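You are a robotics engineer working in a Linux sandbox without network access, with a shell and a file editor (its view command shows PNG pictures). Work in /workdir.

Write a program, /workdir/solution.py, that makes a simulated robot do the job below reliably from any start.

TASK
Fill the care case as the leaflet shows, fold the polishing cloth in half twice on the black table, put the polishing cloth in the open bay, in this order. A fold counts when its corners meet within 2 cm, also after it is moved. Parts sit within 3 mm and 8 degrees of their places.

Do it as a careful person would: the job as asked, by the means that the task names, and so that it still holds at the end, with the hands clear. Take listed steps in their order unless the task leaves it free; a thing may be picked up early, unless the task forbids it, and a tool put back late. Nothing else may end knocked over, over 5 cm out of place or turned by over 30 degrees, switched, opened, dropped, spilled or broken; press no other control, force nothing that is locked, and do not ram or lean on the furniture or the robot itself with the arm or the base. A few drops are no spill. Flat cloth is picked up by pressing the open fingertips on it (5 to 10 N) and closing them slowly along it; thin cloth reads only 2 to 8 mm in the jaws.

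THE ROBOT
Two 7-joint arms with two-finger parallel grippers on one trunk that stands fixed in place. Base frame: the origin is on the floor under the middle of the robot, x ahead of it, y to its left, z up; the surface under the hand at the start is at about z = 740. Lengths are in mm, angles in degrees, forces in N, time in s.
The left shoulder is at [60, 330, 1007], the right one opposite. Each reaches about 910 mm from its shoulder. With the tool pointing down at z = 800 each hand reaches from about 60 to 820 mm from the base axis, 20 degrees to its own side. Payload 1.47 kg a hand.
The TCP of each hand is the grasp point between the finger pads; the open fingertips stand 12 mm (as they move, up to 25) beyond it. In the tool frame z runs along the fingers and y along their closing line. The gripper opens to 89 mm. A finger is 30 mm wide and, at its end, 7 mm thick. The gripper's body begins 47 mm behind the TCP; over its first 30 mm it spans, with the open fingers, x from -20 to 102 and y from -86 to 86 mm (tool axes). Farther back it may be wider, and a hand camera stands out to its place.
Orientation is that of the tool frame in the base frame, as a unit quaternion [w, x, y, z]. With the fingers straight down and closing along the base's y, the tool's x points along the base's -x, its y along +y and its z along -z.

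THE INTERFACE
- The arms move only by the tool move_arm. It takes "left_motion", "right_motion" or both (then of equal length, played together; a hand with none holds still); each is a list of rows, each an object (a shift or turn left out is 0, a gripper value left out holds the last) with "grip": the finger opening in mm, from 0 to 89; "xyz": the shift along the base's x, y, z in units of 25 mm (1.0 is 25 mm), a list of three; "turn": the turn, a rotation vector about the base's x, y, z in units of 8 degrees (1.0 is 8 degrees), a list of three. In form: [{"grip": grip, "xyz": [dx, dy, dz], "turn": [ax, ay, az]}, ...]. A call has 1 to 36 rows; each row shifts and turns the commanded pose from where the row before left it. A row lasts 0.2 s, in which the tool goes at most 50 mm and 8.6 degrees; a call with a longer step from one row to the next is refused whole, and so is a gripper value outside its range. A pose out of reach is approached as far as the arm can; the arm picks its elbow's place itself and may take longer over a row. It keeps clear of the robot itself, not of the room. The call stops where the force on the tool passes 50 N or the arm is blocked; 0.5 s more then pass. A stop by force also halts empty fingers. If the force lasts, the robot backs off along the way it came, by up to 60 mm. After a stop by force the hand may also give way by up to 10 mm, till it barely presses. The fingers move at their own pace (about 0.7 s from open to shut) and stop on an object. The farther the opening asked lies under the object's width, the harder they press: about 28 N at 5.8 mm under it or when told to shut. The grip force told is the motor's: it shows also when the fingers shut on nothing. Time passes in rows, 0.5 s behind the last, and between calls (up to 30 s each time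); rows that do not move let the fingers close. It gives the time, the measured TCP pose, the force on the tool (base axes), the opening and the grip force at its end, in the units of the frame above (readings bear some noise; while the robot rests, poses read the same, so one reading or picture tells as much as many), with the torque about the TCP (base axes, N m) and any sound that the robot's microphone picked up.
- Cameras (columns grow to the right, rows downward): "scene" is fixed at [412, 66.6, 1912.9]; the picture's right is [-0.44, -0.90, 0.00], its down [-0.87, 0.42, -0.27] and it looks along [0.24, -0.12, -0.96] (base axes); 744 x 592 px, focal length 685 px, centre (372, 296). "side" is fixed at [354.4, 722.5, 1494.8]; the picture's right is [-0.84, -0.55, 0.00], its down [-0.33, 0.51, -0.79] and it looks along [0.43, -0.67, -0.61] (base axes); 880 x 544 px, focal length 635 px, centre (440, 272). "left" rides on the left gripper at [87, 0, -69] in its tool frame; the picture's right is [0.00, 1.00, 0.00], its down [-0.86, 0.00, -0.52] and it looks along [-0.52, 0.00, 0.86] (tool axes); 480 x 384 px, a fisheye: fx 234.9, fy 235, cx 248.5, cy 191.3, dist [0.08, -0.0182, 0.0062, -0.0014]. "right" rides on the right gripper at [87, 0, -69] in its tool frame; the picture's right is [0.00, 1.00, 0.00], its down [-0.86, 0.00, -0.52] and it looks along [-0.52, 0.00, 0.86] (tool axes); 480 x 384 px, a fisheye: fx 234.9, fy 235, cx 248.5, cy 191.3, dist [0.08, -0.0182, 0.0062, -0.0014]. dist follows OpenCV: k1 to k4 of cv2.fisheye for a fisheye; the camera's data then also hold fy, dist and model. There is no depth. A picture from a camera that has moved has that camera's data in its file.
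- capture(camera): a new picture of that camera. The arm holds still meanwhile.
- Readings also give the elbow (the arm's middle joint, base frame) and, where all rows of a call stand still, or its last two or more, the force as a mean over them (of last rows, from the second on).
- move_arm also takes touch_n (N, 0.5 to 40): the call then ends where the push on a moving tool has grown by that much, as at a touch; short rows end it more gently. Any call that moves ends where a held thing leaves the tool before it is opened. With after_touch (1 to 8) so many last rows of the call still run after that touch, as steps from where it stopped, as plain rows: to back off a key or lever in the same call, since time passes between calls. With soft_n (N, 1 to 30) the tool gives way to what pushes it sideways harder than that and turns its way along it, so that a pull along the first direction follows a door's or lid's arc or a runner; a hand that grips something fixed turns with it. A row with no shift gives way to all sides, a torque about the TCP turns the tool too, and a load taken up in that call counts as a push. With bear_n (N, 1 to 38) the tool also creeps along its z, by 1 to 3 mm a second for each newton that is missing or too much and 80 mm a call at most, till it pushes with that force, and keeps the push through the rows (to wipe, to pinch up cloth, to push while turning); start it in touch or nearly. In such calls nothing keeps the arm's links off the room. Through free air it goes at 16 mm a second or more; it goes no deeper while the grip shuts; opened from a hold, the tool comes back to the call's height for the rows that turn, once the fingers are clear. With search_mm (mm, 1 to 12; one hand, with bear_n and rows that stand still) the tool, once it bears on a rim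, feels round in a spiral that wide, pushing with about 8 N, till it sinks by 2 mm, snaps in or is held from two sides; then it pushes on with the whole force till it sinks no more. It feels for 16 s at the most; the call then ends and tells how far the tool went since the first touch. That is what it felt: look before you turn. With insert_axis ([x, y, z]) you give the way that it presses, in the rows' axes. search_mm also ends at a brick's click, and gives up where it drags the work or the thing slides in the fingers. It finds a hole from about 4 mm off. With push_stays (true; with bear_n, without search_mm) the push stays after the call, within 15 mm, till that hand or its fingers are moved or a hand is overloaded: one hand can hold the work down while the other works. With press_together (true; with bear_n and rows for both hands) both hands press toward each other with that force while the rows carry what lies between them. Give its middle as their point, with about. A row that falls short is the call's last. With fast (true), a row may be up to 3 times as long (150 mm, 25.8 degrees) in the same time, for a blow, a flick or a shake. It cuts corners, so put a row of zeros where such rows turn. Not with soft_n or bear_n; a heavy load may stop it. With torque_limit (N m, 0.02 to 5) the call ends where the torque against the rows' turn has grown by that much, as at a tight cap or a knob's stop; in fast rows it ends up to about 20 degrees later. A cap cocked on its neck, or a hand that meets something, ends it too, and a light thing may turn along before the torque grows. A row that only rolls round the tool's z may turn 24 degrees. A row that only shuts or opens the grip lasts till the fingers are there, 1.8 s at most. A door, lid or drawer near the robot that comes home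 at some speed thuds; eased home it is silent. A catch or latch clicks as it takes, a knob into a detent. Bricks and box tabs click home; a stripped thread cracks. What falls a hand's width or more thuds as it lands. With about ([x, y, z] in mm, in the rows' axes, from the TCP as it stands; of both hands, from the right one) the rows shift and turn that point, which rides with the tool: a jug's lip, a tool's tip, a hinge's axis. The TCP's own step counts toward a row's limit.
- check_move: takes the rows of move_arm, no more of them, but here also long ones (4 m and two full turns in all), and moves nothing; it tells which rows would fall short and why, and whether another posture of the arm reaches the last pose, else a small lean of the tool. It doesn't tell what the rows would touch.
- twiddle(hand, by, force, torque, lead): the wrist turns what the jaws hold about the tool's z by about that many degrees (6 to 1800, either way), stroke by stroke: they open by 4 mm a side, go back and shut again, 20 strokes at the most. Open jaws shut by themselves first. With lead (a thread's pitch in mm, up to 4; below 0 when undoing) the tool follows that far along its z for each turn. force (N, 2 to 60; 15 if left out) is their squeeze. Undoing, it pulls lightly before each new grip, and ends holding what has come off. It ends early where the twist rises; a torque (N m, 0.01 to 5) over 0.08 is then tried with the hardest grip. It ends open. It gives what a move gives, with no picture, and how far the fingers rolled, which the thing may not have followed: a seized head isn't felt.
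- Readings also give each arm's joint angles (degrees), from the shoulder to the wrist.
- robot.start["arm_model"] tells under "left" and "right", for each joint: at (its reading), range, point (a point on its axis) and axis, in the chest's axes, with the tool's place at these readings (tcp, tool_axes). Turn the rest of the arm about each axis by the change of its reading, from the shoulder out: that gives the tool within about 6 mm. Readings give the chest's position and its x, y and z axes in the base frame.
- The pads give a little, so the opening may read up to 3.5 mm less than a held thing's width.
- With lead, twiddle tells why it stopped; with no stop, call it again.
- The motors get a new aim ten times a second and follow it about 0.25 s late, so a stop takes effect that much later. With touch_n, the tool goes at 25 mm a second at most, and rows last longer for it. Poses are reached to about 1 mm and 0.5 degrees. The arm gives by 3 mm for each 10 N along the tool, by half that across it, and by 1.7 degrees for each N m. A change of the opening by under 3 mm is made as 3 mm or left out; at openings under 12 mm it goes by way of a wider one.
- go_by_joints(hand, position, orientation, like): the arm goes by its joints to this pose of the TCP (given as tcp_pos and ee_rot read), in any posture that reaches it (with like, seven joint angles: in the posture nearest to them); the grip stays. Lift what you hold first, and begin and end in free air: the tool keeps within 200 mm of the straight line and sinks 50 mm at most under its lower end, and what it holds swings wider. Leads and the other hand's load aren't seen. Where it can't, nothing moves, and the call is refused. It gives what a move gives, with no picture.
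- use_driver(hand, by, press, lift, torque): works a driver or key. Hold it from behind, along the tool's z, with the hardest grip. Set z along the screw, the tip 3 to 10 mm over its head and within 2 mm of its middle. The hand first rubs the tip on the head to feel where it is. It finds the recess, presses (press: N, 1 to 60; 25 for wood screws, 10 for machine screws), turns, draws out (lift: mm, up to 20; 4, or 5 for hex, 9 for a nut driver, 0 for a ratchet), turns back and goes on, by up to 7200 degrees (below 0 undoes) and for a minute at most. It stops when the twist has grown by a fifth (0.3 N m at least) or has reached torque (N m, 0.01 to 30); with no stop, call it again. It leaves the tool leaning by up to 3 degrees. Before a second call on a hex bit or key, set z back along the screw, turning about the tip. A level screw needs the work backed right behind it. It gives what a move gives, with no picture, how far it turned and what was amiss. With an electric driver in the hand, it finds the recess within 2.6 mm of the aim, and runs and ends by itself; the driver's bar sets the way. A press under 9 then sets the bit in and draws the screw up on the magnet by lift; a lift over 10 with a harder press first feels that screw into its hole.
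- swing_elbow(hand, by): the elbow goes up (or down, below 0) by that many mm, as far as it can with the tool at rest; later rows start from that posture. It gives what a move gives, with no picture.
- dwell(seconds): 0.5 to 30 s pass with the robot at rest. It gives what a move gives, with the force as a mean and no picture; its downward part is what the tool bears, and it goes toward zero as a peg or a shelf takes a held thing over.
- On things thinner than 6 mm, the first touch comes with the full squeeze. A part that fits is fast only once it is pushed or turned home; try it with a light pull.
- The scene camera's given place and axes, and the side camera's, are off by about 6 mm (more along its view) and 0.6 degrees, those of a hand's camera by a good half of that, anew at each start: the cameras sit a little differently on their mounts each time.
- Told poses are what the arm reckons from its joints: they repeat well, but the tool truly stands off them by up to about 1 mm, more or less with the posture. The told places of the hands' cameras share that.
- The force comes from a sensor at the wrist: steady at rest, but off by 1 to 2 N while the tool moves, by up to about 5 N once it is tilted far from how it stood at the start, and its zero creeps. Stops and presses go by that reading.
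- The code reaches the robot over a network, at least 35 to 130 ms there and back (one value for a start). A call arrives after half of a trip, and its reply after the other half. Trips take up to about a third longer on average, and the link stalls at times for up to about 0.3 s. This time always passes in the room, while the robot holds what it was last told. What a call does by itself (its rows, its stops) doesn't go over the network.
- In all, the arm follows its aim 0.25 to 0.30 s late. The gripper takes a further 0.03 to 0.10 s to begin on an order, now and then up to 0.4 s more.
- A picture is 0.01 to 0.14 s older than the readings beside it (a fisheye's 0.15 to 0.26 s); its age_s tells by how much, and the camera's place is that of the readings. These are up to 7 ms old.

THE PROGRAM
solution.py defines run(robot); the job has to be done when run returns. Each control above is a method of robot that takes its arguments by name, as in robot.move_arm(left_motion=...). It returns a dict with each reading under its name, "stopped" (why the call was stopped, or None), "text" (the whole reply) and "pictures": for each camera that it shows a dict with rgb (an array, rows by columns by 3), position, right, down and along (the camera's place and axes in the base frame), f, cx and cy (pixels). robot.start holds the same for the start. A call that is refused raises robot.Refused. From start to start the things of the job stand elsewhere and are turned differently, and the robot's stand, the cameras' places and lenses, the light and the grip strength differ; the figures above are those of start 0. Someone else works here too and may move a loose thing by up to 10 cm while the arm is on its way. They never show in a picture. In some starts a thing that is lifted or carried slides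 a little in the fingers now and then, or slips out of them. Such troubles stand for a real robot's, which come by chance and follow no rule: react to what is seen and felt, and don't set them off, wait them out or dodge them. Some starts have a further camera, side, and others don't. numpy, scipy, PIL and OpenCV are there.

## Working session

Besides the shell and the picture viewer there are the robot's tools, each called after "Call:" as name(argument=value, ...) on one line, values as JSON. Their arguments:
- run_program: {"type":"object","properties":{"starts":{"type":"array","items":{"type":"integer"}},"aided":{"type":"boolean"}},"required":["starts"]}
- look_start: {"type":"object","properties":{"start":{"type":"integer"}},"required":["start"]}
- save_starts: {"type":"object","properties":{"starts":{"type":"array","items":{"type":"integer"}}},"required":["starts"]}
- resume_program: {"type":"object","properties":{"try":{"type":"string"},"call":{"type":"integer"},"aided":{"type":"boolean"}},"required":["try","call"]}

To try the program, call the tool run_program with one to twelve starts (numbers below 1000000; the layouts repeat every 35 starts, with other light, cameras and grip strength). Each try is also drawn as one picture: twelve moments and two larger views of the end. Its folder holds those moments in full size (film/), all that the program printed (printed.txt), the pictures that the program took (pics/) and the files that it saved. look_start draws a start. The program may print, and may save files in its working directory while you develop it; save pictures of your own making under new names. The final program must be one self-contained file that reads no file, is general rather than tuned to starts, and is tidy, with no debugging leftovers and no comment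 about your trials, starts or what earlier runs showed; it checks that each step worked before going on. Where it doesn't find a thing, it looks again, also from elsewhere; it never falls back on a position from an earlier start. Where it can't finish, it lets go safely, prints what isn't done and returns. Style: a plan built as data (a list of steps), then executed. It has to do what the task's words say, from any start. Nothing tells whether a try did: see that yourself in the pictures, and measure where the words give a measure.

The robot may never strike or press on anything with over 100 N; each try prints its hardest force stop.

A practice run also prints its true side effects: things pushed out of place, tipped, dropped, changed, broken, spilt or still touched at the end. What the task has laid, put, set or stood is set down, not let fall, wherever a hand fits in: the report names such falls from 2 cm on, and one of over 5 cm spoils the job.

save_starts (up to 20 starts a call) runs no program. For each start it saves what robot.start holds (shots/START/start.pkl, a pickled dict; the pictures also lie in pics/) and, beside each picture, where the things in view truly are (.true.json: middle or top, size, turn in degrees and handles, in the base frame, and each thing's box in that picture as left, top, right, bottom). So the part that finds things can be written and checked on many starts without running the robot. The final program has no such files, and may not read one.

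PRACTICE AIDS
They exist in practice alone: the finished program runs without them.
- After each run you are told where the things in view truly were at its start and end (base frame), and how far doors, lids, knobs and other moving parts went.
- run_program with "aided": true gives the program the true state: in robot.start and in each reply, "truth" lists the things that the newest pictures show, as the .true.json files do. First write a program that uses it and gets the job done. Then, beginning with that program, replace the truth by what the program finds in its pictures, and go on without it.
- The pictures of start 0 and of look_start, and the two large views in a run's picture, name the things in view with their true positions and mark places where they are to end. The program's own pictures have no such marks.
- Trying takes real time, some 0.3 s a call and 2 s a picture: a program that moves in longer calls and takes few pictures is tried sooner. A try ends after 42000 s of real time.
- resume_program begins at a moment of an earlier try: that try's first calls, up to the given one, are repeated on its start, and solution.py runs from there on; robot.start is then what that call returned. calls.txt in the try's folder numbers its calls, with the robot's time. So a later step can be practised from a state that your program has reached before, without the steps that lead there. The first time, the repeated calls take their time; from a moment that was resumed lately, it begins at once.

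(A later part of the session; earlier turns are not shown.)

```bash
cd /workdir; ls; wc -l src/*.py exp/*.py tools/*.py; cat build.sh
```

```text
__pycache__
build.sh
exp
pics
runs
shots
solution.py
src
start0
tools
view
   188 src/a_base.py
   247 src/b_body.py
   282 src/c_sight.py
   235 src/c_sight2.py
   120 src/d_bench.py
   369 src/e_parts.py
   384 src/f_cloth.py
   115 exp/cl.py
    71 exp/cl2.py
    63 exp/cl3.py
    38 exp/cl4.py
    56 exp/cl5.py
    55 exp/cl6.py
    33 exp/e1.py
    63 exp/e2.py
     9 exp/e3.py
    11 exp/e4.py
   109 exp/e5.py
     5 exp/e6.py
    12 exp/e7.py
    28 exp/e8.py
    40 exp/e9.py
    61 exp/lib.py
  1256 exp/sol015.py
    45 tools/common.py
    51 tools/mock.py
     7 tools/pdata.py
    15 tools/show.py
    15 tools/t_case.py
    25 tools/t_cloth.py
    25 tools/t_corner.py
    15 tools/t_parts.py
    14 tools/t_parts2.py
    12 tools/t_room.py
    11 tools/v1.py
    18 tools/v2.py
    20 tools/v3.py
  4123 total
#!/bin/bash
cd /workdir; cat "$@" > solution.py; python3 -m py_compile solution.py
```

```bash
cd /workdir; cat src/a_base.py src/b_body.py
```

```text
"""Fill the record care case, fold the polishing cloth twice and lay it in the open bay.

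Lengths are in mm, angles in degrees, forces in N; places are in the robot's base frame.
"""
import copy
import itertools
from dataclasses import dataclass, field, replace
from functools import cached_property

import cv2
import numpy as np
from scipy import ndimage
from scipy.optimize import least_squares
from scipy.spatial import KDTree
from scipy.spatial.transform import Rotation

HANDS = ("left", "right")
OTHER = {"left": "right", "right": "left"}
SIDE = {"left": 1.0, "right": -1.0}
OPEN = 89.0


class Trouble(Exception):
    """A step did not work; the message says what was seen or felt."""


# ---------------------------------------------------------------- geometry

def norm(v):
    return float(np.linalg.norm(v))


def unit(v):
    return np.asarray(v, float) / max(norm(v), 1e-9)


def heading(degrees):
    return np.array([np.cos(np.radians(degrees)), np.sin(np.radians(degrees))])


def bearing(v):
    return float(np.degrees(np.arctan2(v[1], v[0])))


def wrap(degrees, period=360.0):
    return (degrees + period / 2) % period - period / 2


def across(v):
    return np.array([-v[1], v[0]])


def at(xy, z):
    """Points of the plane, raised to the height z."""
    xy = np.asarray(xy, float)[..., :2]
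    return np.concatenate([xy, np.broadcast_to(z, xy.shape[:-1])[..., None]], -1)


def tip_length(gap):
    """How far the fingertips stand beyond the TCP; they swing on a 55 mm link."""
    return -30.0 + float(np.sqrt(55.0 ** 2 - (gap / 2 - 9.0) ** 2))


@dataclass(frozen=True)
class Pose:
    """A TCP place, the bearing of the tool's camera side, and the lean of the fingers.

    The lean is a level vector: the way the fingers point, as long as their angle to the plumb line.
    """
    pos: np.ndarray
    yaw: float
    lean: np.ndarray = field(default_factory=lambda: np.zeros(2))

    @property
    def rot(self):
        upright = Rotation.from_euler("xz", [180.0, self.yaw], degrees=True)
        return Rotation.from_rotvec([self.lean[1], -self.lean[0], 0.0], degrees=True) * upright

    @property
    def axes(self):
        return self.rot.as_matrix()

    @classmethod
    def of(cls, pos, rot, yaw_near):
        finger = rot.apply([0.0, 0.0, 1.0])
        lean = unit(finger[:2]) * np.degrees(np.arccos(np.clip(-finger[2], -1, 1)))
        upright = Rotation.from_rotvec([-lean[1], lean[0], 0.0], degrees=True) * rot
        yaw = yaw_near + wrap(bearing(upright.apply([1.0, 0.0, 0.0])) - yaw_near)
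        return cls(np.array(pos, float), yaw, lean)

    @classmethod
    def by_tip(cls, tip, yaw, lean=(0.0, 0.0), gap=0.0):
        """The pose that puts the middle of the fingertips at tip."""
        pose = cls(np.asarray(tip, float), yaw, np.asarray(lean, float))
        return pose.shifted(-tip_length(gap) * pose.axes[:, 2])

    def tip(self, gap=0.0):
        return self.pos + tip_length(gap) * self.axes[:, 2]

    def shifted(self, by):
        return replace(self, pos=self.pos + by)

    def raised(self, by):
        return self.shifted([0.0, 0.0, by])

    def at_height(self, z):
        return replace(self, pos=at(self.pos, z))

    def toward(self, other, share):
        return Pose(self.pos + share * (other.pos - self.pos), self.yaw + share * (other.yaw - self.yaw),
                    self.lean + share * (other.lean - self.lean))


class View:
    """One picture with its camera."""

    def __init__(self, picture):
        self.rgb = np.asarray(picture["rgb"])
        self.pos = np.array(picture["position"], float)
        axes = np.array([picture[k] for k in ("right", "down", "along")], float).T
        self.axes = Rotation.from_matrix(axes).as_matrix()
        self.focal = np.array([picture["f"], picture.get("fy", picture["f"])], float)
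        self.centre = np.array([picture["cx"], picture["cy"]], float)
        self.dist = np.array(picture["dist"], float) if picture.get("model") == "fisheye" else None

    def remounted(self, fix):
        """The same picture with its camera shifted (mm) and turned (degrees) about its own axes."""
        view = copy.copy(self)
        view.pos = self.pos + self.axes @ fix[:3]
        view.axes = self.axes @ Rotation.from_rotvec(fix[3:], degrees=True).as_matrix()
        return view

    def _bend(self, angle):
        return angle * np.polyval([*self.dist[::-1], 1.0], angle ** 2)

    def project(self, points):
        local = (np.asarray(points, float) - self.pos) @ self.axes
        if self.dist is None:
            return self.centre + self.focal * local[..., :2] / np.maximum(local[..., 2:], 1e-3)
        off = np.maximum(np.linalg.norm(local[..., :2], axis=-1, keepdims=True), 1e-9)
        angle = np.minimum(np.arctan2(off, local[..., 2:]), 1.5)
        return self.centre + self.focal * local[..., :2] / off * self._bend(angle)

    def shows(self, points):
        """Whether points lie in the picture; in a hand's picture, above the fingers."""
        rows, columns = self.rgb.shape[:2]
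        pixels = self.project(points)
        return ((pixels > 4.0) & (pixels < [columns - 5.0, rows - 5.0 if self.dist is None else 0.61 * rows])).all(-1)

    def rays(self, pixels):
        flat = (np.asarray(pixels, float) - self.centre) / self.focal
        off = np.maximum(np.linalg.norm(flat, axis=-1, keepdims=True), 1e-9)
        if self.dist is None:
            angle = np.arctan(off)
        else:
            angles = np.linspace(0.0, 1.5, 1000)
            angle = np.interp(off, self._bend(angles), angles)
        return np.concatenate([flat / off * np.sin(angle), np.cos(angle)], -1) @ self.axes.T

    def on_level(self, pixels, z):
        rays = self.rays(pixels)
        return self.pos + rays * (z - self.pos[2]) / np.minimum(rays[..., 2:], -1e-3)

    def sample(self, points, image=None):
        """The picture's values at a grid of points in the room; zero outside the picture."""
        pixels = self.project(points).astype(np.float32)
        return cv2.remap(self.rgb if image is None else image, pixels[..., 0], pixels[..., 1], cv2.INTER_LINEAR)


class Grid:
    """A level raster as seen from above, with x upward and y to the left."""

    def __init__(self, centre, half, cell):
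        self.cell = cell
        self.corner = np.asarray(centre, float)[:2] + half
        self.shape = tuple(int(n) for n in np.broadcast_to(half, 2) * 2 / cell)
        self.xy = self.place(np.stack(np.indices(self.shape)[::-1], -1))

    def place(self, pixels):
        return self.corner - np.asarray(pixels, float)[..., ::-1] * self.cell

    def pixel(self, xy):
        return ((self.corner - np.asarray(xy, float)[..., :2]) / self.cell)[..., ::-1]

    def read(self, image, xy, outside=0.0):
        pixels = self.pixel(xy)
        return ndimage.map_coordinates(np.asarray(image, np.float32), np.atleast_2d(pixels).T[::-1], order=1,
                                       cval=outside).T.reshape(pixels.shape[:-1])


# ---------------------------------------------------------------- the robot

ROW_TIME = 0.2
MOST_ROWS = 36
WRIST_BACK, WRIST_OUT = 247.0, 76.0
ARM_FOLDED, ARM_SPAN = 220.0, 634.0
ROLL_RANGE = 150.0
CAMERA_AT = np.array([87.0, 0.0, -69.0])
USUAL_POSTURE = [10.0, -10.0, -10.0, 125.0, 0.0, 65.0, 0.0]


def hand_boxes(gap):
    """The gripper, its camera and the wrist as boxes in the tool frame: lower and upper corners."""
    tip, inner, link = tip_length(gap), gap / 2, 53.0 + 0.4 * gap
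    jaw = [[(-15, inner, tip - 8), (15, inner + 7, tip)],
           [(-15, inner, tip - 42), (15, inner + 13, tip - 8)],
           [(-14, inner, -42), (14, (inner + 21 + link) / 2, tip - 42)],
           [(-14, inner, -75), (14, link, -42)]]
    mirrored = [[(a[0], -b[1], a[2]), (b[0], -a[1], b[2])] for a, b in jaw]
    return np.array(jaw + mirrored + [[(-24, -50, -70), (24, 50, -45)], [(-36, -50, -150), (36, 50, -70)],
                                      [(-56, -17, -125), (-32, 17, -78)], [(70, -16, -102), (111, 16, -62)],
                                      [(36, -10, -135), (90, 10, -85)], [(-46, -46, -300), (46, 46, -150)]], float)


def hand_points(pose, gap):
    """Points all over the hand at this pose."""
    boxes = hand_boxes(gap)
    shares = np.array(list(itertools.product([0.0, 0.5, 1.0], repeat=3)))
    return pose.pos + (boxes[:, :1] + shares * (boxes[:, 1:] - boxes[:, :1])).reshape(-1, 3) @ pose.axes.T


def hand_clearance(pose, gap, points):
    """How near the hand at this pose comes to any of these points."""
    local = (points - pose.pos) @ pose.axes
    local = local[np.abs(local[:, :2]).max(1) < 150.0]
    boxes = hand_boxes(gap)[:, :, None]
    beyond = np.maximum(boxes[:, 0] - local, local - boxes[:, 1])
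    return float((np.linalg.norm(np.maximum(beyond, 0.0), axis=-1) + np.minimum(beyond.max(-1), 0.0)).min(initial=40.0))


class Body:
    """Both arms and the cameras. It keeps track of the commanded poses, as rows are relative."""

    def __init__(self, robot):
        self.robot = robot
        self.now = robot.start
        chest = np.array(self.now["chest position"])
        self.shoulder = {h: chest + robot.start["arm_model"][h]["point"][0] for h in HANDS}
        self.mount = {h: np.zeros(6) for h in HANDS}
        self.aim = {}
        for hand in HANDS:
            roll = SIDE[hand] * self.now[hand + "_joint angles"][6]
            self.aim[hand] = self.measured(hand, self.outward(hand, self.now[hand + "_tcp_pos"]) + roll)

    def measured(self, hand, yaw_near=None):
        w, x, y, z = self.now[hand + "_ee_rot"]
        yaw_near = self.aim[hand].yaw if yaw_near is None else yaw_near
        return Pose.of(self.now[hand + "_tcp_pos"], Rotation.from_quat([x, y, z, w]), yaw_near)

    def gap(self, hand):
        return self.now[hand + "_finger_gap"]

    @property
    def slipped(self):
        return "left the tool" in (self.now["stopped"] or "")

    def force(self, hand):
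        return np.array(self.now[hand + "_force"])

    def outward(self, hand, xy):
        """The bearing from the shoulder to a place; the wrist rolls about equally far to both sides of it."""
        return bearing(np.asarray(xy)[:2] - self.shoulder[hand][:2])

    def stretch(self, hand, pose):
        """How far the wrist is from the shoulder at this pose."""
        finger = pose.axes[:, 2]
        span = pose.pos - WRIST_BACK * finger - self.shoulder[hand]
        along = span @ finger
        return float(np.hypot(along, norm(span - along * finger) - WRIST_OUT))

    def spans(self, hand, pose, spare=0.0):
        return ARM_FOLDED + spare <= self.stretch(hand, pose) <= ARM_SPAN - spare

    def reaches(self, hand, pose):
        """Whether the arm gets there without a joint at its end and without its wrist bending over backward."""
        out = self.outward(hand, pose.pos)
        most_lean = max(12.0, (norm((pose.pos - self.shoulder[hand])[:2]) - 480.0) / 5.0)
        return abs(pose.yaw - out) <= ROLL_RANGE and pose.lean @ heading(out) <= most_lean and self.spans(hand, pose)

    def _least_lean(self, hand, pose_at):
        poses = (pose_at(lean) for lean in sorted(range(-30, 50), key=abs))
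        return next((pose for pose in poses if self.spans(hand, pose, 4.0)), None) or pose_at(40.0)

    def reaching(self, hand, tip, yaw, gap=0.0, lean=(0.0, 0.0)):
        """The pose that brings the fingertips to a place, leaning outward or inward no more than it must."""
        out = heading(self.outward(hand, tip))
        return self._least_lean(hand, lambda more: Pose.by_tip(tip, yaw, lean + more * out, gap))

    def lifted(self, hand, pose, by):
        """The pose with its fingertips higher, leaning further only where the arm is too short for that."""
        if self.spans(hand, pose.raised(by)):
            return pose.raised(by)
        return self.reaching(hand, pose.tip() + [0.0, 0.0, by], pose.yaw, lean=pose.lean)

    def apart(self, poses, gap=40.0):
        """Whether both hands and forearms have room at these poses."""
        wrists = {h: (p.pos - WRIST_BACK * p.axes[:, 2])[:2] for h, p in poses.items()}
        for hand in HANDS:
            forearm = np.linspace(self.shoulder[hand][:2], wrists[hand] - WRIST_OUT * heading(
                self.outward(hand, wrists[hand])), 30)
            if np.linalg.norm(forearm - wrists[OTHER[hand]], axis=1).min() < 172.0:
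                return False
        return hand_clearance(poses["left"], gap, hand_points(poses["right"], gap)) > 8.0

    def look(self, camera):
        view = View(self.robot.capture(camera=camera)["pictures"][camera])
        return view.remounted(self.mount[camera]) if camera in HANDS else view

    def send(self, rows, **options):
        self.now = self.robot.move_arm(**{hand + "_motion": r for hand, r in rows.items()}, **options)
        return self.now["stopped"]

    def set_grip(self, hands, openings, **options):
        """Work the fingers through a list of openings, one to a row, while the arms stand."""
        hands = [hands] if isinstance(hands, str) else hands
        return self.send({h: [{"grip": float(g)} for g in np.atleast_1d(openings)] for h in hands}, **options)

    def _spaced(self, paths, speed):
        """Cut paths of equally many poses into rows, with a soft start and a soft end."""
        turn_rate = max(speed, 240.0) / 240.0 * 7.8
        legs = [max(max(norm(b.pos - a.pos) / (speed * ROW_TIME), 1e-3,
                        np.hypot(b.yaw - a.yaw, norm(b.lean - a.lean)) / turn_rate)
                    for a, b in pairs) for pairs in zip(*(itertools.pairwise(p) for p in paths.values()))]
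        marks = np.concatenate([[0.0], np.cumsum(legs)])
        soft_in, soft_out = ([0.5], [0.5, 0.15]) if speed > 80.0 else ([], [])
        steps = soft_in + [1.0] * max(int(np.ceil(marks[-1] - sum(soft_in + soft_out))), int(speed <= 80.0)) + soft_out
        places = np.interp(np.cumsum(steps) / sum(steps) * marks[-1], marks, np.arange(len(marks)))
        whole = np.minimum(places.astype(int), len(legs) - 1)
        return {hand: [path[0]] + [path[i].toward(path[i + 1], place - i) for i, place in zip(whole, places)]
                for hand, path in paths.items()}

    def move(self, paths, speed=240.0, grip=None, rest=0, **options):
        """Take one or both hands through their poses. Returns whether a touch ended the move."""
        paths = {h: [self.aim[h]] + (p if isinstance(p, list) else [p]) for h, p in paths.items()}
        poses = {h: p[1:] + [p[-1]] * rest for h, p in self._spaced(paths, speed).items()}
        count = len(next(iter(poses.values())))
        return any(self._play({h: p[first:first + MOST_ROWS] for h, p in poses.items()}, [grip] * MOST_ROWS,
                              **options, **({"fast": True} if speed > 240.0 else {}))
                   for first in range(0, count, MOST_ROWS))

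    def press(self, poses, grips, force):
        """Play one pose and one opening to a row while the fingertips bear on what is under them."""
        self._play({h: [self.aim[h]] * 4 + [q.shifted(self.aim[h].pos - p[0].pos) for q in p] for h, p in poses.items()},
                   [grips[0]] * 4 + list(grips), bear_n=force)

    def _play(self, poses, grips, **options):
        stopped = self.send({h: [self._row(a, b, g) for a, b, g in zip([self.aim[h]] + p, p, grips)]
                             for h, p in poses.items()}, **options)
        touched = "as was asked" in (stopped or "")
        short = "out of reach" in self.now["text"] and max(self._off(h, p[-1]) for h, p in poses.items()) > 6.0
        for hand, path in poses.items():
            begin, end = self.aim[hand], path[-1]
            actual = self.measured(hand, min(path, key=lambda pose: self._off(hand, pose)).yaw)
            if touched:
                line = unit(end.pos - begin.pos)
                self.aim[hand] = begin.shifted((actual.pos - begin.pos) @ line * line)
            elif stopped or short:
                self.aim[hand] = actual
            elif "bear_n" in options:
                finger = end.axes[:, 2]
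                self.aim[hand] = end.shifted(((actual.pos - end.pos) @ finger + 0.3 * options["bear_n"]) * finger)
            else:
                free = norm(self.force(hand)) < 3.0
                self.aim[hand] = actual if free and self._off(hand, end) > 3.5 else end
        if short or (stopped and not touched):
            raise Trouble(stopped or "an arm fell short of its aim")
        return touched

    def _off(self, hand, pose):
        actual = self.measured(hand)
        return max(norm(actual.pos - pose.pos), 2.0 * np.degrees((actual.rot * pose.rot.inv()).magnitude()))

    @staticmethod
    def _row(a, b, grip):
        row = {"xyz": ((b.pos - a.pos) / 25.0).tolist(),
               "turn": ((b.rot * a.rot.inv()).as_rotvec(degrees=True) / 8.0).tolist()}
        return row if grip is None else {**row, "grip": float(grip)}

    def feel_in(self, hand, width, force):
        """Feel round for the hole under what the hand holds, and push it down into it."""
        self.send({hand: [{}] * 3}, bear_n=force, search_mm=width, insert_axis=[0.0, 0.0, -1.0])
        self.aim[hand] = self.measured(hand)

    def trim(self, hand, pose, within=0.6):
        """Take out what is left between the measured pose and the wanted one."""
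        for _ in range(2):
            if self._off(hand, pose) < within:
                break
            self.send({hand: [self._row(self.measured(hand), pose, None), {}]})
        self.aim[hand] = pose

    def rise(self, hands, height):
        """Lift the fingertips straight up to a height, where they are below it."""
        lifts = {h: height - self.aim[h].tip()[2] for h in hands}
        if max(lifts.values()) > 1.0:
            self.move({h: self.lifted(h, self.aim[h], max(by, 0.0)) for h, by in lifts.items()})

    def park(self, hands=HANDS):
        """Take the hands out to the sides, where they hide nothing, with the arms in their usual posture."""
        rests = {h: Pose(np.array([330.0, SIDE[h] * 570.0, 980.0]), SIDE[h] * 30.0) for h in hands}
        away = {h: p for h, p in rests.items() if self._off(h, p) > 5.0}
        if away:
            self.rise(away, 900.0)
            self.move(away)
        for hand in hands:
            joints = self.now[hand + "_joint angles"]
            if joints[5] < 10.0 or abs(joints[2]) > 40.0 or abs(joints[4]) > 25.0:
                self.unwind(hand, rests[hand])

    def unwind(self, hand, pose):
        """Go to a pose by the joints, into the usual posture."""
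        x, y, z, w = pose.rot.as_quat()
        try:
            self.now = self.robot.go_by_joints(hand=hand, position=pose.pos.tolist(), orientation=[w, x, y, z],
                                               like=USUAL_POSTURE)
        except self.robot.Refused:
            return
        self.aim[hand] = self.measured(hand, pose.yaw)

    def viewpoint(self, hand, target, distance, yaw=None):
        """A pose from which the hand's camera has the target midway between the fingertips and the picture's top."""
        out = self.outward(hand, target)
        sight = np.array([-np.sin(np.radians(15.0)), 0.0, np.cos(np.radians(15.0))])
        yaw, plumb = (out, 15.0) if yaw is None else (yaw, 0.0)

        def pose_at(lean):
            pose = Pose(np.asarray(target, float), yaw, (plumb + lean) * heading(out))
            return pose.shifted(-pose.axes @ (distance * sight + CAMERA_AT))

        return self._least_lean(hand, pose_at)

    def look_from(self, hand, pose):
        self.rise([hand], min(pose.tip()[2], 880.0))
        self.move({hand: pose}, grip=OPEN, rest=int(self._off(hand, pose) > 5.0))
        return self.look(hand)
```

```bash
cd /workdir; cat src/c_sight.py
```

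```text
# ---------------------------------------------------------------- seeing the room

TABLE_Z, FLOOR_Z, INSERT_Z, RIM_Z = 740.0, 748.0, 766.0, 780.0
CASE_HALF = np.array([108.0, 166.0])
CASE_WALL, DIVIDER_Y, BAY_Y, POCKET_PLAY = 8.0, 40.0, -61.0, 0.6
LEAFLET_HEIGHT, LEAFLET_DEPTH = 265.0, 195.0


@dataclass(frozen=True)
class Frame:
    """A place on the table and the bearing of its own x axis."""
    xy: np.ndarray
    yaw: float

    @property
    def axes(self):
        return np.array([heading(self.yaw), heading(self.yaw + 90.0)])

    def to_room(self, local):
        local = np.asarray(local, float)
        return np.concatenate([self.xy + local[..., :2] @ self.axes, local[..., 2:]], -1)

    def to_local(self, points):
        points = np.asarray(points, float)
        return np.concatenate([(points[..., :2] - self.xy) @ self.axes.T, points[..., 2:]], -1)

    def outside(self, points, half):
        """How far points lie outside a rectangle about this frame; below zero inside it."""
        beyond = np.abs(self.to_local(points)[..., :2]) - half
        return np.linalg.norm(np.maximum(beyond, 0.0), axis=-1) + np.minimum(beyond.max(-1), 0.0)


@dataclass
class Room:
    """The table's edges, the foot line of the standing leaflet, and the case."""
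    near: float
    right: float
    left: float
    leaflet: Frame = None
    leaflet_half: float = 0.0
    case: Frame = None

    def inside(self, xy):
        """How far points are from the nearest of the table's near and side edges."""
        return np.minimum(xy[..., 0] - self.near, np.minimum(xy[..., 1] - self.right, self.left - xy[..., 1]))

    def off_leaflet(self, points):
        """How far points are from the leaflet, whose face leans back from its foot."""
        if self.leaflet is None:
            return np.full(points.shape[:-1], 999.0)
        deep, side, z = np.moveaxis(self.leaflet.to_local(points), -1, 0)
        front = (z - TABLE_Z) * LEAFLET_DEPTH / 2 / LEAFLET_HEIGHT - deep
        return np.max([front, np.abs(side) - self.leaflet_half, z - TABLE_Z - LEAFLET_HEIGHT], 0)

    def free(self, xy, margin=0.0):
        """Where the bare table top is."""
        return ((self.inside(xy) > margin) & (self.case.outside(xy, CASE_HALF) > margin)
                & (self.off_leaflet(at(xy, TABLE_Z)) > margin))

    def support(self, xy, part):
        """The height of what a part at this place rests on."""
        local = self.case.to_local(xy)
        if self.case.outside(xy, CASE_HALF) > 0.0:
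            return TABLE_Z
        return FLOOR_Z if local[1] < DIVIDER_Y or norm(local - part.pocket) < 4.0 else INSERT_Z


def tinted(view):
    """The picture in multiples of the table's colour, which takes out the light and the camera's cast."""
    colours = view.sample(at(Grid([620.0, 0.0], np.array([300.0, 640.0]), 8.0).xy, TABLE_Z)).reshape(-1, 3)
    dull = (colours[:, 1] > 20) & (colours[:, 1] < 110) & (colours[:, 0] < 1.3 * colours[:, 1])
    table = np.median(colours[dull], 0) if dull.sum() > 50 else [54.0, 49.0, 42.0]
    return (view.rgb / table).astype(np.float32)


def colour_masks(colours):
    red, green, blue = np.moveaxis(cv2.GaussianBlur(colours, (0, 0), 0.8) + 0.02, -1, 0)
    ruddy, warm = red / green, green / blue
    return {"table": (green > 0.45) & (green < 1.6) & (ruddy < 1.15) & (warm < 1.2),
            "paper": (green > 1.9) & (ruddy < 1.18) & (warm < 1.3),
            "wood": (green > 0.8) & (ruddy > 1.18) & (ruddy < 1.56) & (warm > 1.3),
            "insert": (red > 0.6) & (ruddy > 1.5) & (warm < 1.35),
            "cloth": (red > 1.0) & (ruddy > 1.56) & (warm > 1.45)}


def disc(radius):
    return cv2.getStructuringElement(cv2.MORPH_ELLIPSE, (2 * int(radius) + 1,) * 2)


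def outlines(mask, grid, close=0.0, trim=0.0):
    """The outer outlines of a mask's patches in the room, counterclockwise and largest first."""
    mask = cv2.morphologyEx(mask.astype(np.uint8), cv2.MORPH_CLOSE, disc(close / grid.cell))
    mask = cv2.morphologyEx(mask, cv2.MORPH_OPEN, disc(trim / grid.cell))
    found = cv2.findContours(mask, cv2.RETR_EXTERNAL, cv2.CHAIN_APPROX_NONE)[0]
    return [grid.place(c[:, 0]) for c in sorted(found, key=cv2.contourArea, reverse=True)]


def area(outline):
    return cv2.contourArea(outline.astype(np.float32))


def box_around(outline):
    """The smallest rectangle around an outline, as a frame and its half sizes."""
    centre, size, yaw = cv2.minAreaRect(outline.astype(np.float32))
    return Frame(np.array(centre), yaw), np.array(size) / 2


def find_room(view):
    """The table and the leaflet, as seen by a camera that overlooks them."""
    grid = Grid([600.0, 0.0], np.array([520.0, 840.0]), 4.0)
    masks = colour_masks(view.sample(at(grid.xy, TABLE_Z), tinted(view)))
    steps = (masks["table"][:-4] & masks["wood"][4:]).sum(1) * (grid.xy[2:-2, 0, 0] < 560.0)
    near = grid.xy[np.argmax(ndimage.uniform_filter1d(steps, 3)) + 2, 0, 0]
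    tops = outlines(masks["table"] & (grid.xy[..., 0] > near), grid, close=8.0, trim=12.0)
    if steps.max() * grid.cell < 300.0 or not tops:
        raise Trouble("the table's edge is not in view")
    sides = np.concatenate([top[:, 1] for top in tops if area(top) >= 0.1 * area(tops[0])])
    room = Room(near, sides.min(), sides.max())
    for sheet in outlines(masks["paper"] & (grid.xy[..., 0] > near + 300.0), grid, close=16.0, trim=12.0)[:3]:
        hull = cv2.convexHull(sheet.astype(np.float32))
        ring = cv2.approxPolyDP(hull, 8.0, True)[:, 0].astype(float)
        feet = [(a, b) for a, b in zip(ring, np.roll(ring, -1, 0))
                if 330.0 < norm(b - a) < 470.0 and abs(wrap(bearing(b - a) + 90.0)) < 30.0]
        if feet:
            a, b = feet[0]
            room.leaflet, room.leaflet_half = Frame((a + b) / 2, bearing(b - a) + 90.0), norm(b - a) / 2 + 10.0
            break
    return room


def find_case(view, room):
    """Roughly where the case is; its y axis points from the open bay to the red insert."""
    grid = Grid([room.near + 330.0, 0.0], np.array([330.0, 800.0]), 3.0)
    masks = colour_masks(view.sample(at(grid.xy, RIM_Z), tinted(view)))
    on_table = (room.inside(grid.xy) > 20.0) & (room.off_leaflet(at(grid.xy, TABLE_Z)) > -20.0)
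    for outline in outlines((masks["wood"] | masks["insert"]) & on_table, grid, close=6.0, trim=9.0)[:3]:
        frame, half = box_around(outline)
        frame = Frame(frame.xy, frame.yaw + 90.0 * (half[0] > half[1]))
        insert = frame.to_local(grid.xy[masks["insert"] & (frame.outside(grid.xy, CASE_HALF) < 0.0)])
        if np.abs(np.sort(half) - CASE_HALF).max() < 16.0 and len(insert) > 300:
            return Frame(frame.xy, wrap(frame.yaw + 180.0 * (np.median(insert[:, 1]) < 0.0)))
    return None


def edge_pixels(view, image, points, normals, reach):
    """Along each normal, the pixel where the image rises most steeply, and how steeply."""
    offsets = np.linspace(-1.3 * reach, 1.3 * reach, 41)
    probes = points[:, None] + normals[:, None] * offsets[:, None]
    slopes = ndimage.gaussian_filter1d(view.sample(probes, image), 0.5 / (offsets[1] - offsets[0]) + 0.5, order=1)
    best = np.argmax(slopes[:, 4:-4], 1) + 4
    rows = np.arange(len(points))
    return view.project(probes[rows, best]), slopes[rows, best] / (offsets[1] - offsets[0])


def case_edges(parts):
    """Points on the edges of the rim and of these parts' pockets, with normals toward the wood or the insert."""
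    ways = [heading(a) for a in range(0, 360, 90)]
    edges = []

    def straight(centre, half, z, inward, kind):
        for way in ways:
            for share in np.linspace(-0.85, 0.85, 12):
                xy = centre + half * (way + share * across(way))
                edges.append([*xy, z, *(-way if inward else way), 0.0, kind])

    inner = CASE_HALF - CASE_WALL
    low = DIVIDER_Y + CASE_WALL / 2
    straight(np.zeros(2), CASE_HALF - 0.4, RIM_Z, True, 0)
    straight(np.array([0.0, (inner[1] + low) / 2]), np.array([inner[0], (inner[1] - low) / 2]) - 0.2, RIM_Z, False, 0)
    for part in parts:
        half = part.half + POCKET_PLAY
        if part.long:
            straight(part.pocket, half, INSERT_Z, False, 1)
        else:
            edges += [[*(part.pocket + half * heading(a)), INSERT_Z, *heading(a), 0.0, 1] for a in range(0, 360, 15)]
    edges = np.array(edges)
    return edges[:, :3], edges[:, 3:6], edges[:, 6] > 0


def slide_to_insert(view, case):
    """The case's frame, shifted to where its red insert shows in a near picture."""
    grid = Grid([0.0, 100.0], np.array([170.0, 130.0]), 2.0)
    red = colour_masks(view.sample(case.to_room(at(grid.xy, INSERT_Z + 6.0)), tinted(view)))["insert"]
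    cover = cv2.boxFilter(red.astype(np.float32), -1, (57, 99), borderType=cv2.BORDER_CONSTANT)
    best = grid.xy[cover >= 0.99 * cover.max()].mean(0)
    return Frame(case.to_room(best - [0.0, 101.0]), case.yaw)


def fit_case(views, case, missing, calibrate=False):
    """Fit the case's edges in hand pictures. Returns its frame, the camera's true mounting and the share seen."""
    points, normals, on_insert = case_edges(missing)
    pictures = [tinted(view) for view in views]
    looseness = np.array([3.0] * 3 + [0.35] * 3) * (1.0 if calibrate else 1e-3)

    def placed(state):
        frame = Frame(state[:2], state[2])
        return frame.to_room(points), at(normals[:, :2] @ frame.axes, 0.0)

    def misses(state, seen, spread):
        spots, ways = placed(state)
        off = np.concatenate([((view.remounted(state[3:]).on_level(pixels, spots[:, 2:]) - spots) * ways).sum(1)[clear]
                              for view, (pixels, clear) in zip(views, seen)])
        return np.concatenate([np.arctan(off / spread / 2.0) * 2.0 * spread, state[3:] / looseness])

    state = np.concatenate([case.xy, [case.yaw], np.zeros(6)])
    for reach in (10.0, 7.0, 4.0, 2.0, 2.0):
        seen = []
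        for view, colours in zip(views, pictures):
            wood, red = (edge_pixels(view.remounted(state[3:]), image, *placed(state), reach)
                         for image in (colours[..., 1].copy(), colours[..., 0] - colours[..., 1]))
            seen.append((np.where(on_insert[:, None], red[0], wood[0]), np.where(on_insert, red[1] > 0.04, wood[1] > 0.1)))
        fit = least_squares(misses, state, args=(seen, reach / 5.0))
        state = fit.x
    return Frame(state[:2], state[2]), state[3:], np.sum(np.abs(fit.fun[:-6]) < 0.6) / len(points) / len(views)


def find_cloth(view, room, level=TABLE_Z + 3.0, cell=1.0):
    """The outline of the cloth, and whether all of it is in the picture."""
    grid = Grid([room.near + 300.0, (room.left + room.right) / 2], np.array([340.0, 660.0]), cell)
    colours = view.sample(at(grid.xy, level), tinted(view))
    on_table = room.inside(grid.xy) > 4.0
    patches = outlines(colour_masks(colours)["cloth"] & on_table, grid, close=3.0, trim=2.0)
    if not patches or area(patches[0]) < 4000.0:
        return None, False
    surely = np.zeros(grid.shape, np.uint8)
    cv2.fillPoly(surely, [np.round(grid.pixel(patches[0])).astype(np.int32)], 1)
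    redness = colours[..., 0] - colours[..., 2]
    reach = disc(3.0 / cell + 1)
    fringe = (cv2.dilate(surely, reach) > 0) & (redness > np.maximum(0.5 * cv2.dilate(redness, reach), 0.4))
    outline = outlines(fringe | (cv2.erode(surely, reach) > 0), grid, close=2.0)[0]
    return outline, bool(view.shows(at(outline, level)).all())


@dataclass(frozen=True)
class Corner:
    """A point of the cloth's outline, the way it points, and how much it looks like one of the cloth's own corners."""
    xy: np.ndarray
    out: np.ndarray
    score: float
    along: int


def evenly(outline):
    """The outline, smoothed, with a point on each millimetre."""
    ring = ndimage.gaussian_filter1d(outline, 1.5, axis=0, mode="wrap")
    ring = np.vstack([ring, ring[:1]])
    gone = np.concatenate([[0.0], np.cumsum(np.linalg.norm(np.diff(ring, axis=0), axis=1))])
    return np.stack([np.interp(np.arange(gone[-1]), gone, ring[:, k]) for k in (0, 1)], -1)


def fitted_line(points):
    middle = points.mean(0)
    way = np.linalg.svd(points - middle, full_matrices=False)[2][0]
    return middle, way * np.sign(way @ (points[-1] - points[0]))


def cloth_corners(view, outline):
    """The outline's points; an own corner is square and sharp, has straight edges and lies in one even layer."""
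    ring = evenly(outline)
    shade = np.log(cv2.GaussianBlur(tinted(view)[..., :2].sum(-1), (0, 0), 0.7) + 0.1)
    back, on = ring - np.roll(ring, 14, 0), np.roll(ring, -14, 0) - ring
    bend = np.degrees(np.arctan2(back[:, 0] * on[:, 1] - back[:, 1] * on[:, 0], (back * on).sum(1)))
    corners = []
    for i in np.flatnonzero((bend == ndimage.maximum_filter1d(bend, 25, mode="wrap")) & (bend > 30.0)):
        sides = [np.take(ring, i + way * np.arange(5, 330), 0, mode="wrap") for way in (-1, 1)]
        lines = [fitted_line(side[:26]) for side in sides]
        angle = np.degrees(np.arccos(np.clip(lines[0][1] @ lines[1][1], -1.0, 1.0)))
        if not 20.0 < angle < 150.0:
            continue
        strays = [np.abs((side - p) @ across(way)) > 2.0 + 0.08 * np.arange(len(side)) for side, (p, way) in zip(sides, lines)]
        runs = tuple(5.0 + np.argmax(np.append(stray, True)) for stray in strays)
        tip = np.linalg.solve([across(way) for _, way in lines], [p @ across(way) for p, way in lines])
        wedge = tip + np.stack(np.meshgrid(*[np.arange(5.0, 50.0, 2.0)] * 2), -1) @ np.array([way for _, way in lines])
        within = np.add.outer(*[np.arange(5.0, 50.0, 2.0)] * 2) < 62.0
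        shades = view.sample(at(wedge, TABLE_Z + 3.0), shade)[within]
        blunt, uneven = norm(tip - ring[i]), np.subtract(*np.percentile(shades, [97, 3]))
        score = (max(np.exp(-((angle - 90.0) / 25.0) ** 2), 0.35 * (angle < 90.0)) * np.prod(np.minimum(runs, 80.0) / 80.0) ** 0.6
                 * np.exp(-max(blunt - 3.5, 0.0) / 4.0) * np.exp(-max(uneven - 0.1, 0.0) / 0.35))
        corners.append(Corner(ring[i] + unit(tip - ring[i]) * min(blunt, 2.0), -unit(lines[0][1] + lines[1][1]), score, i))
    return sorted((c for c in corners if view.shows(at(c.xy, TABLE_Z))), key=lambda corner: -corner.score)
```

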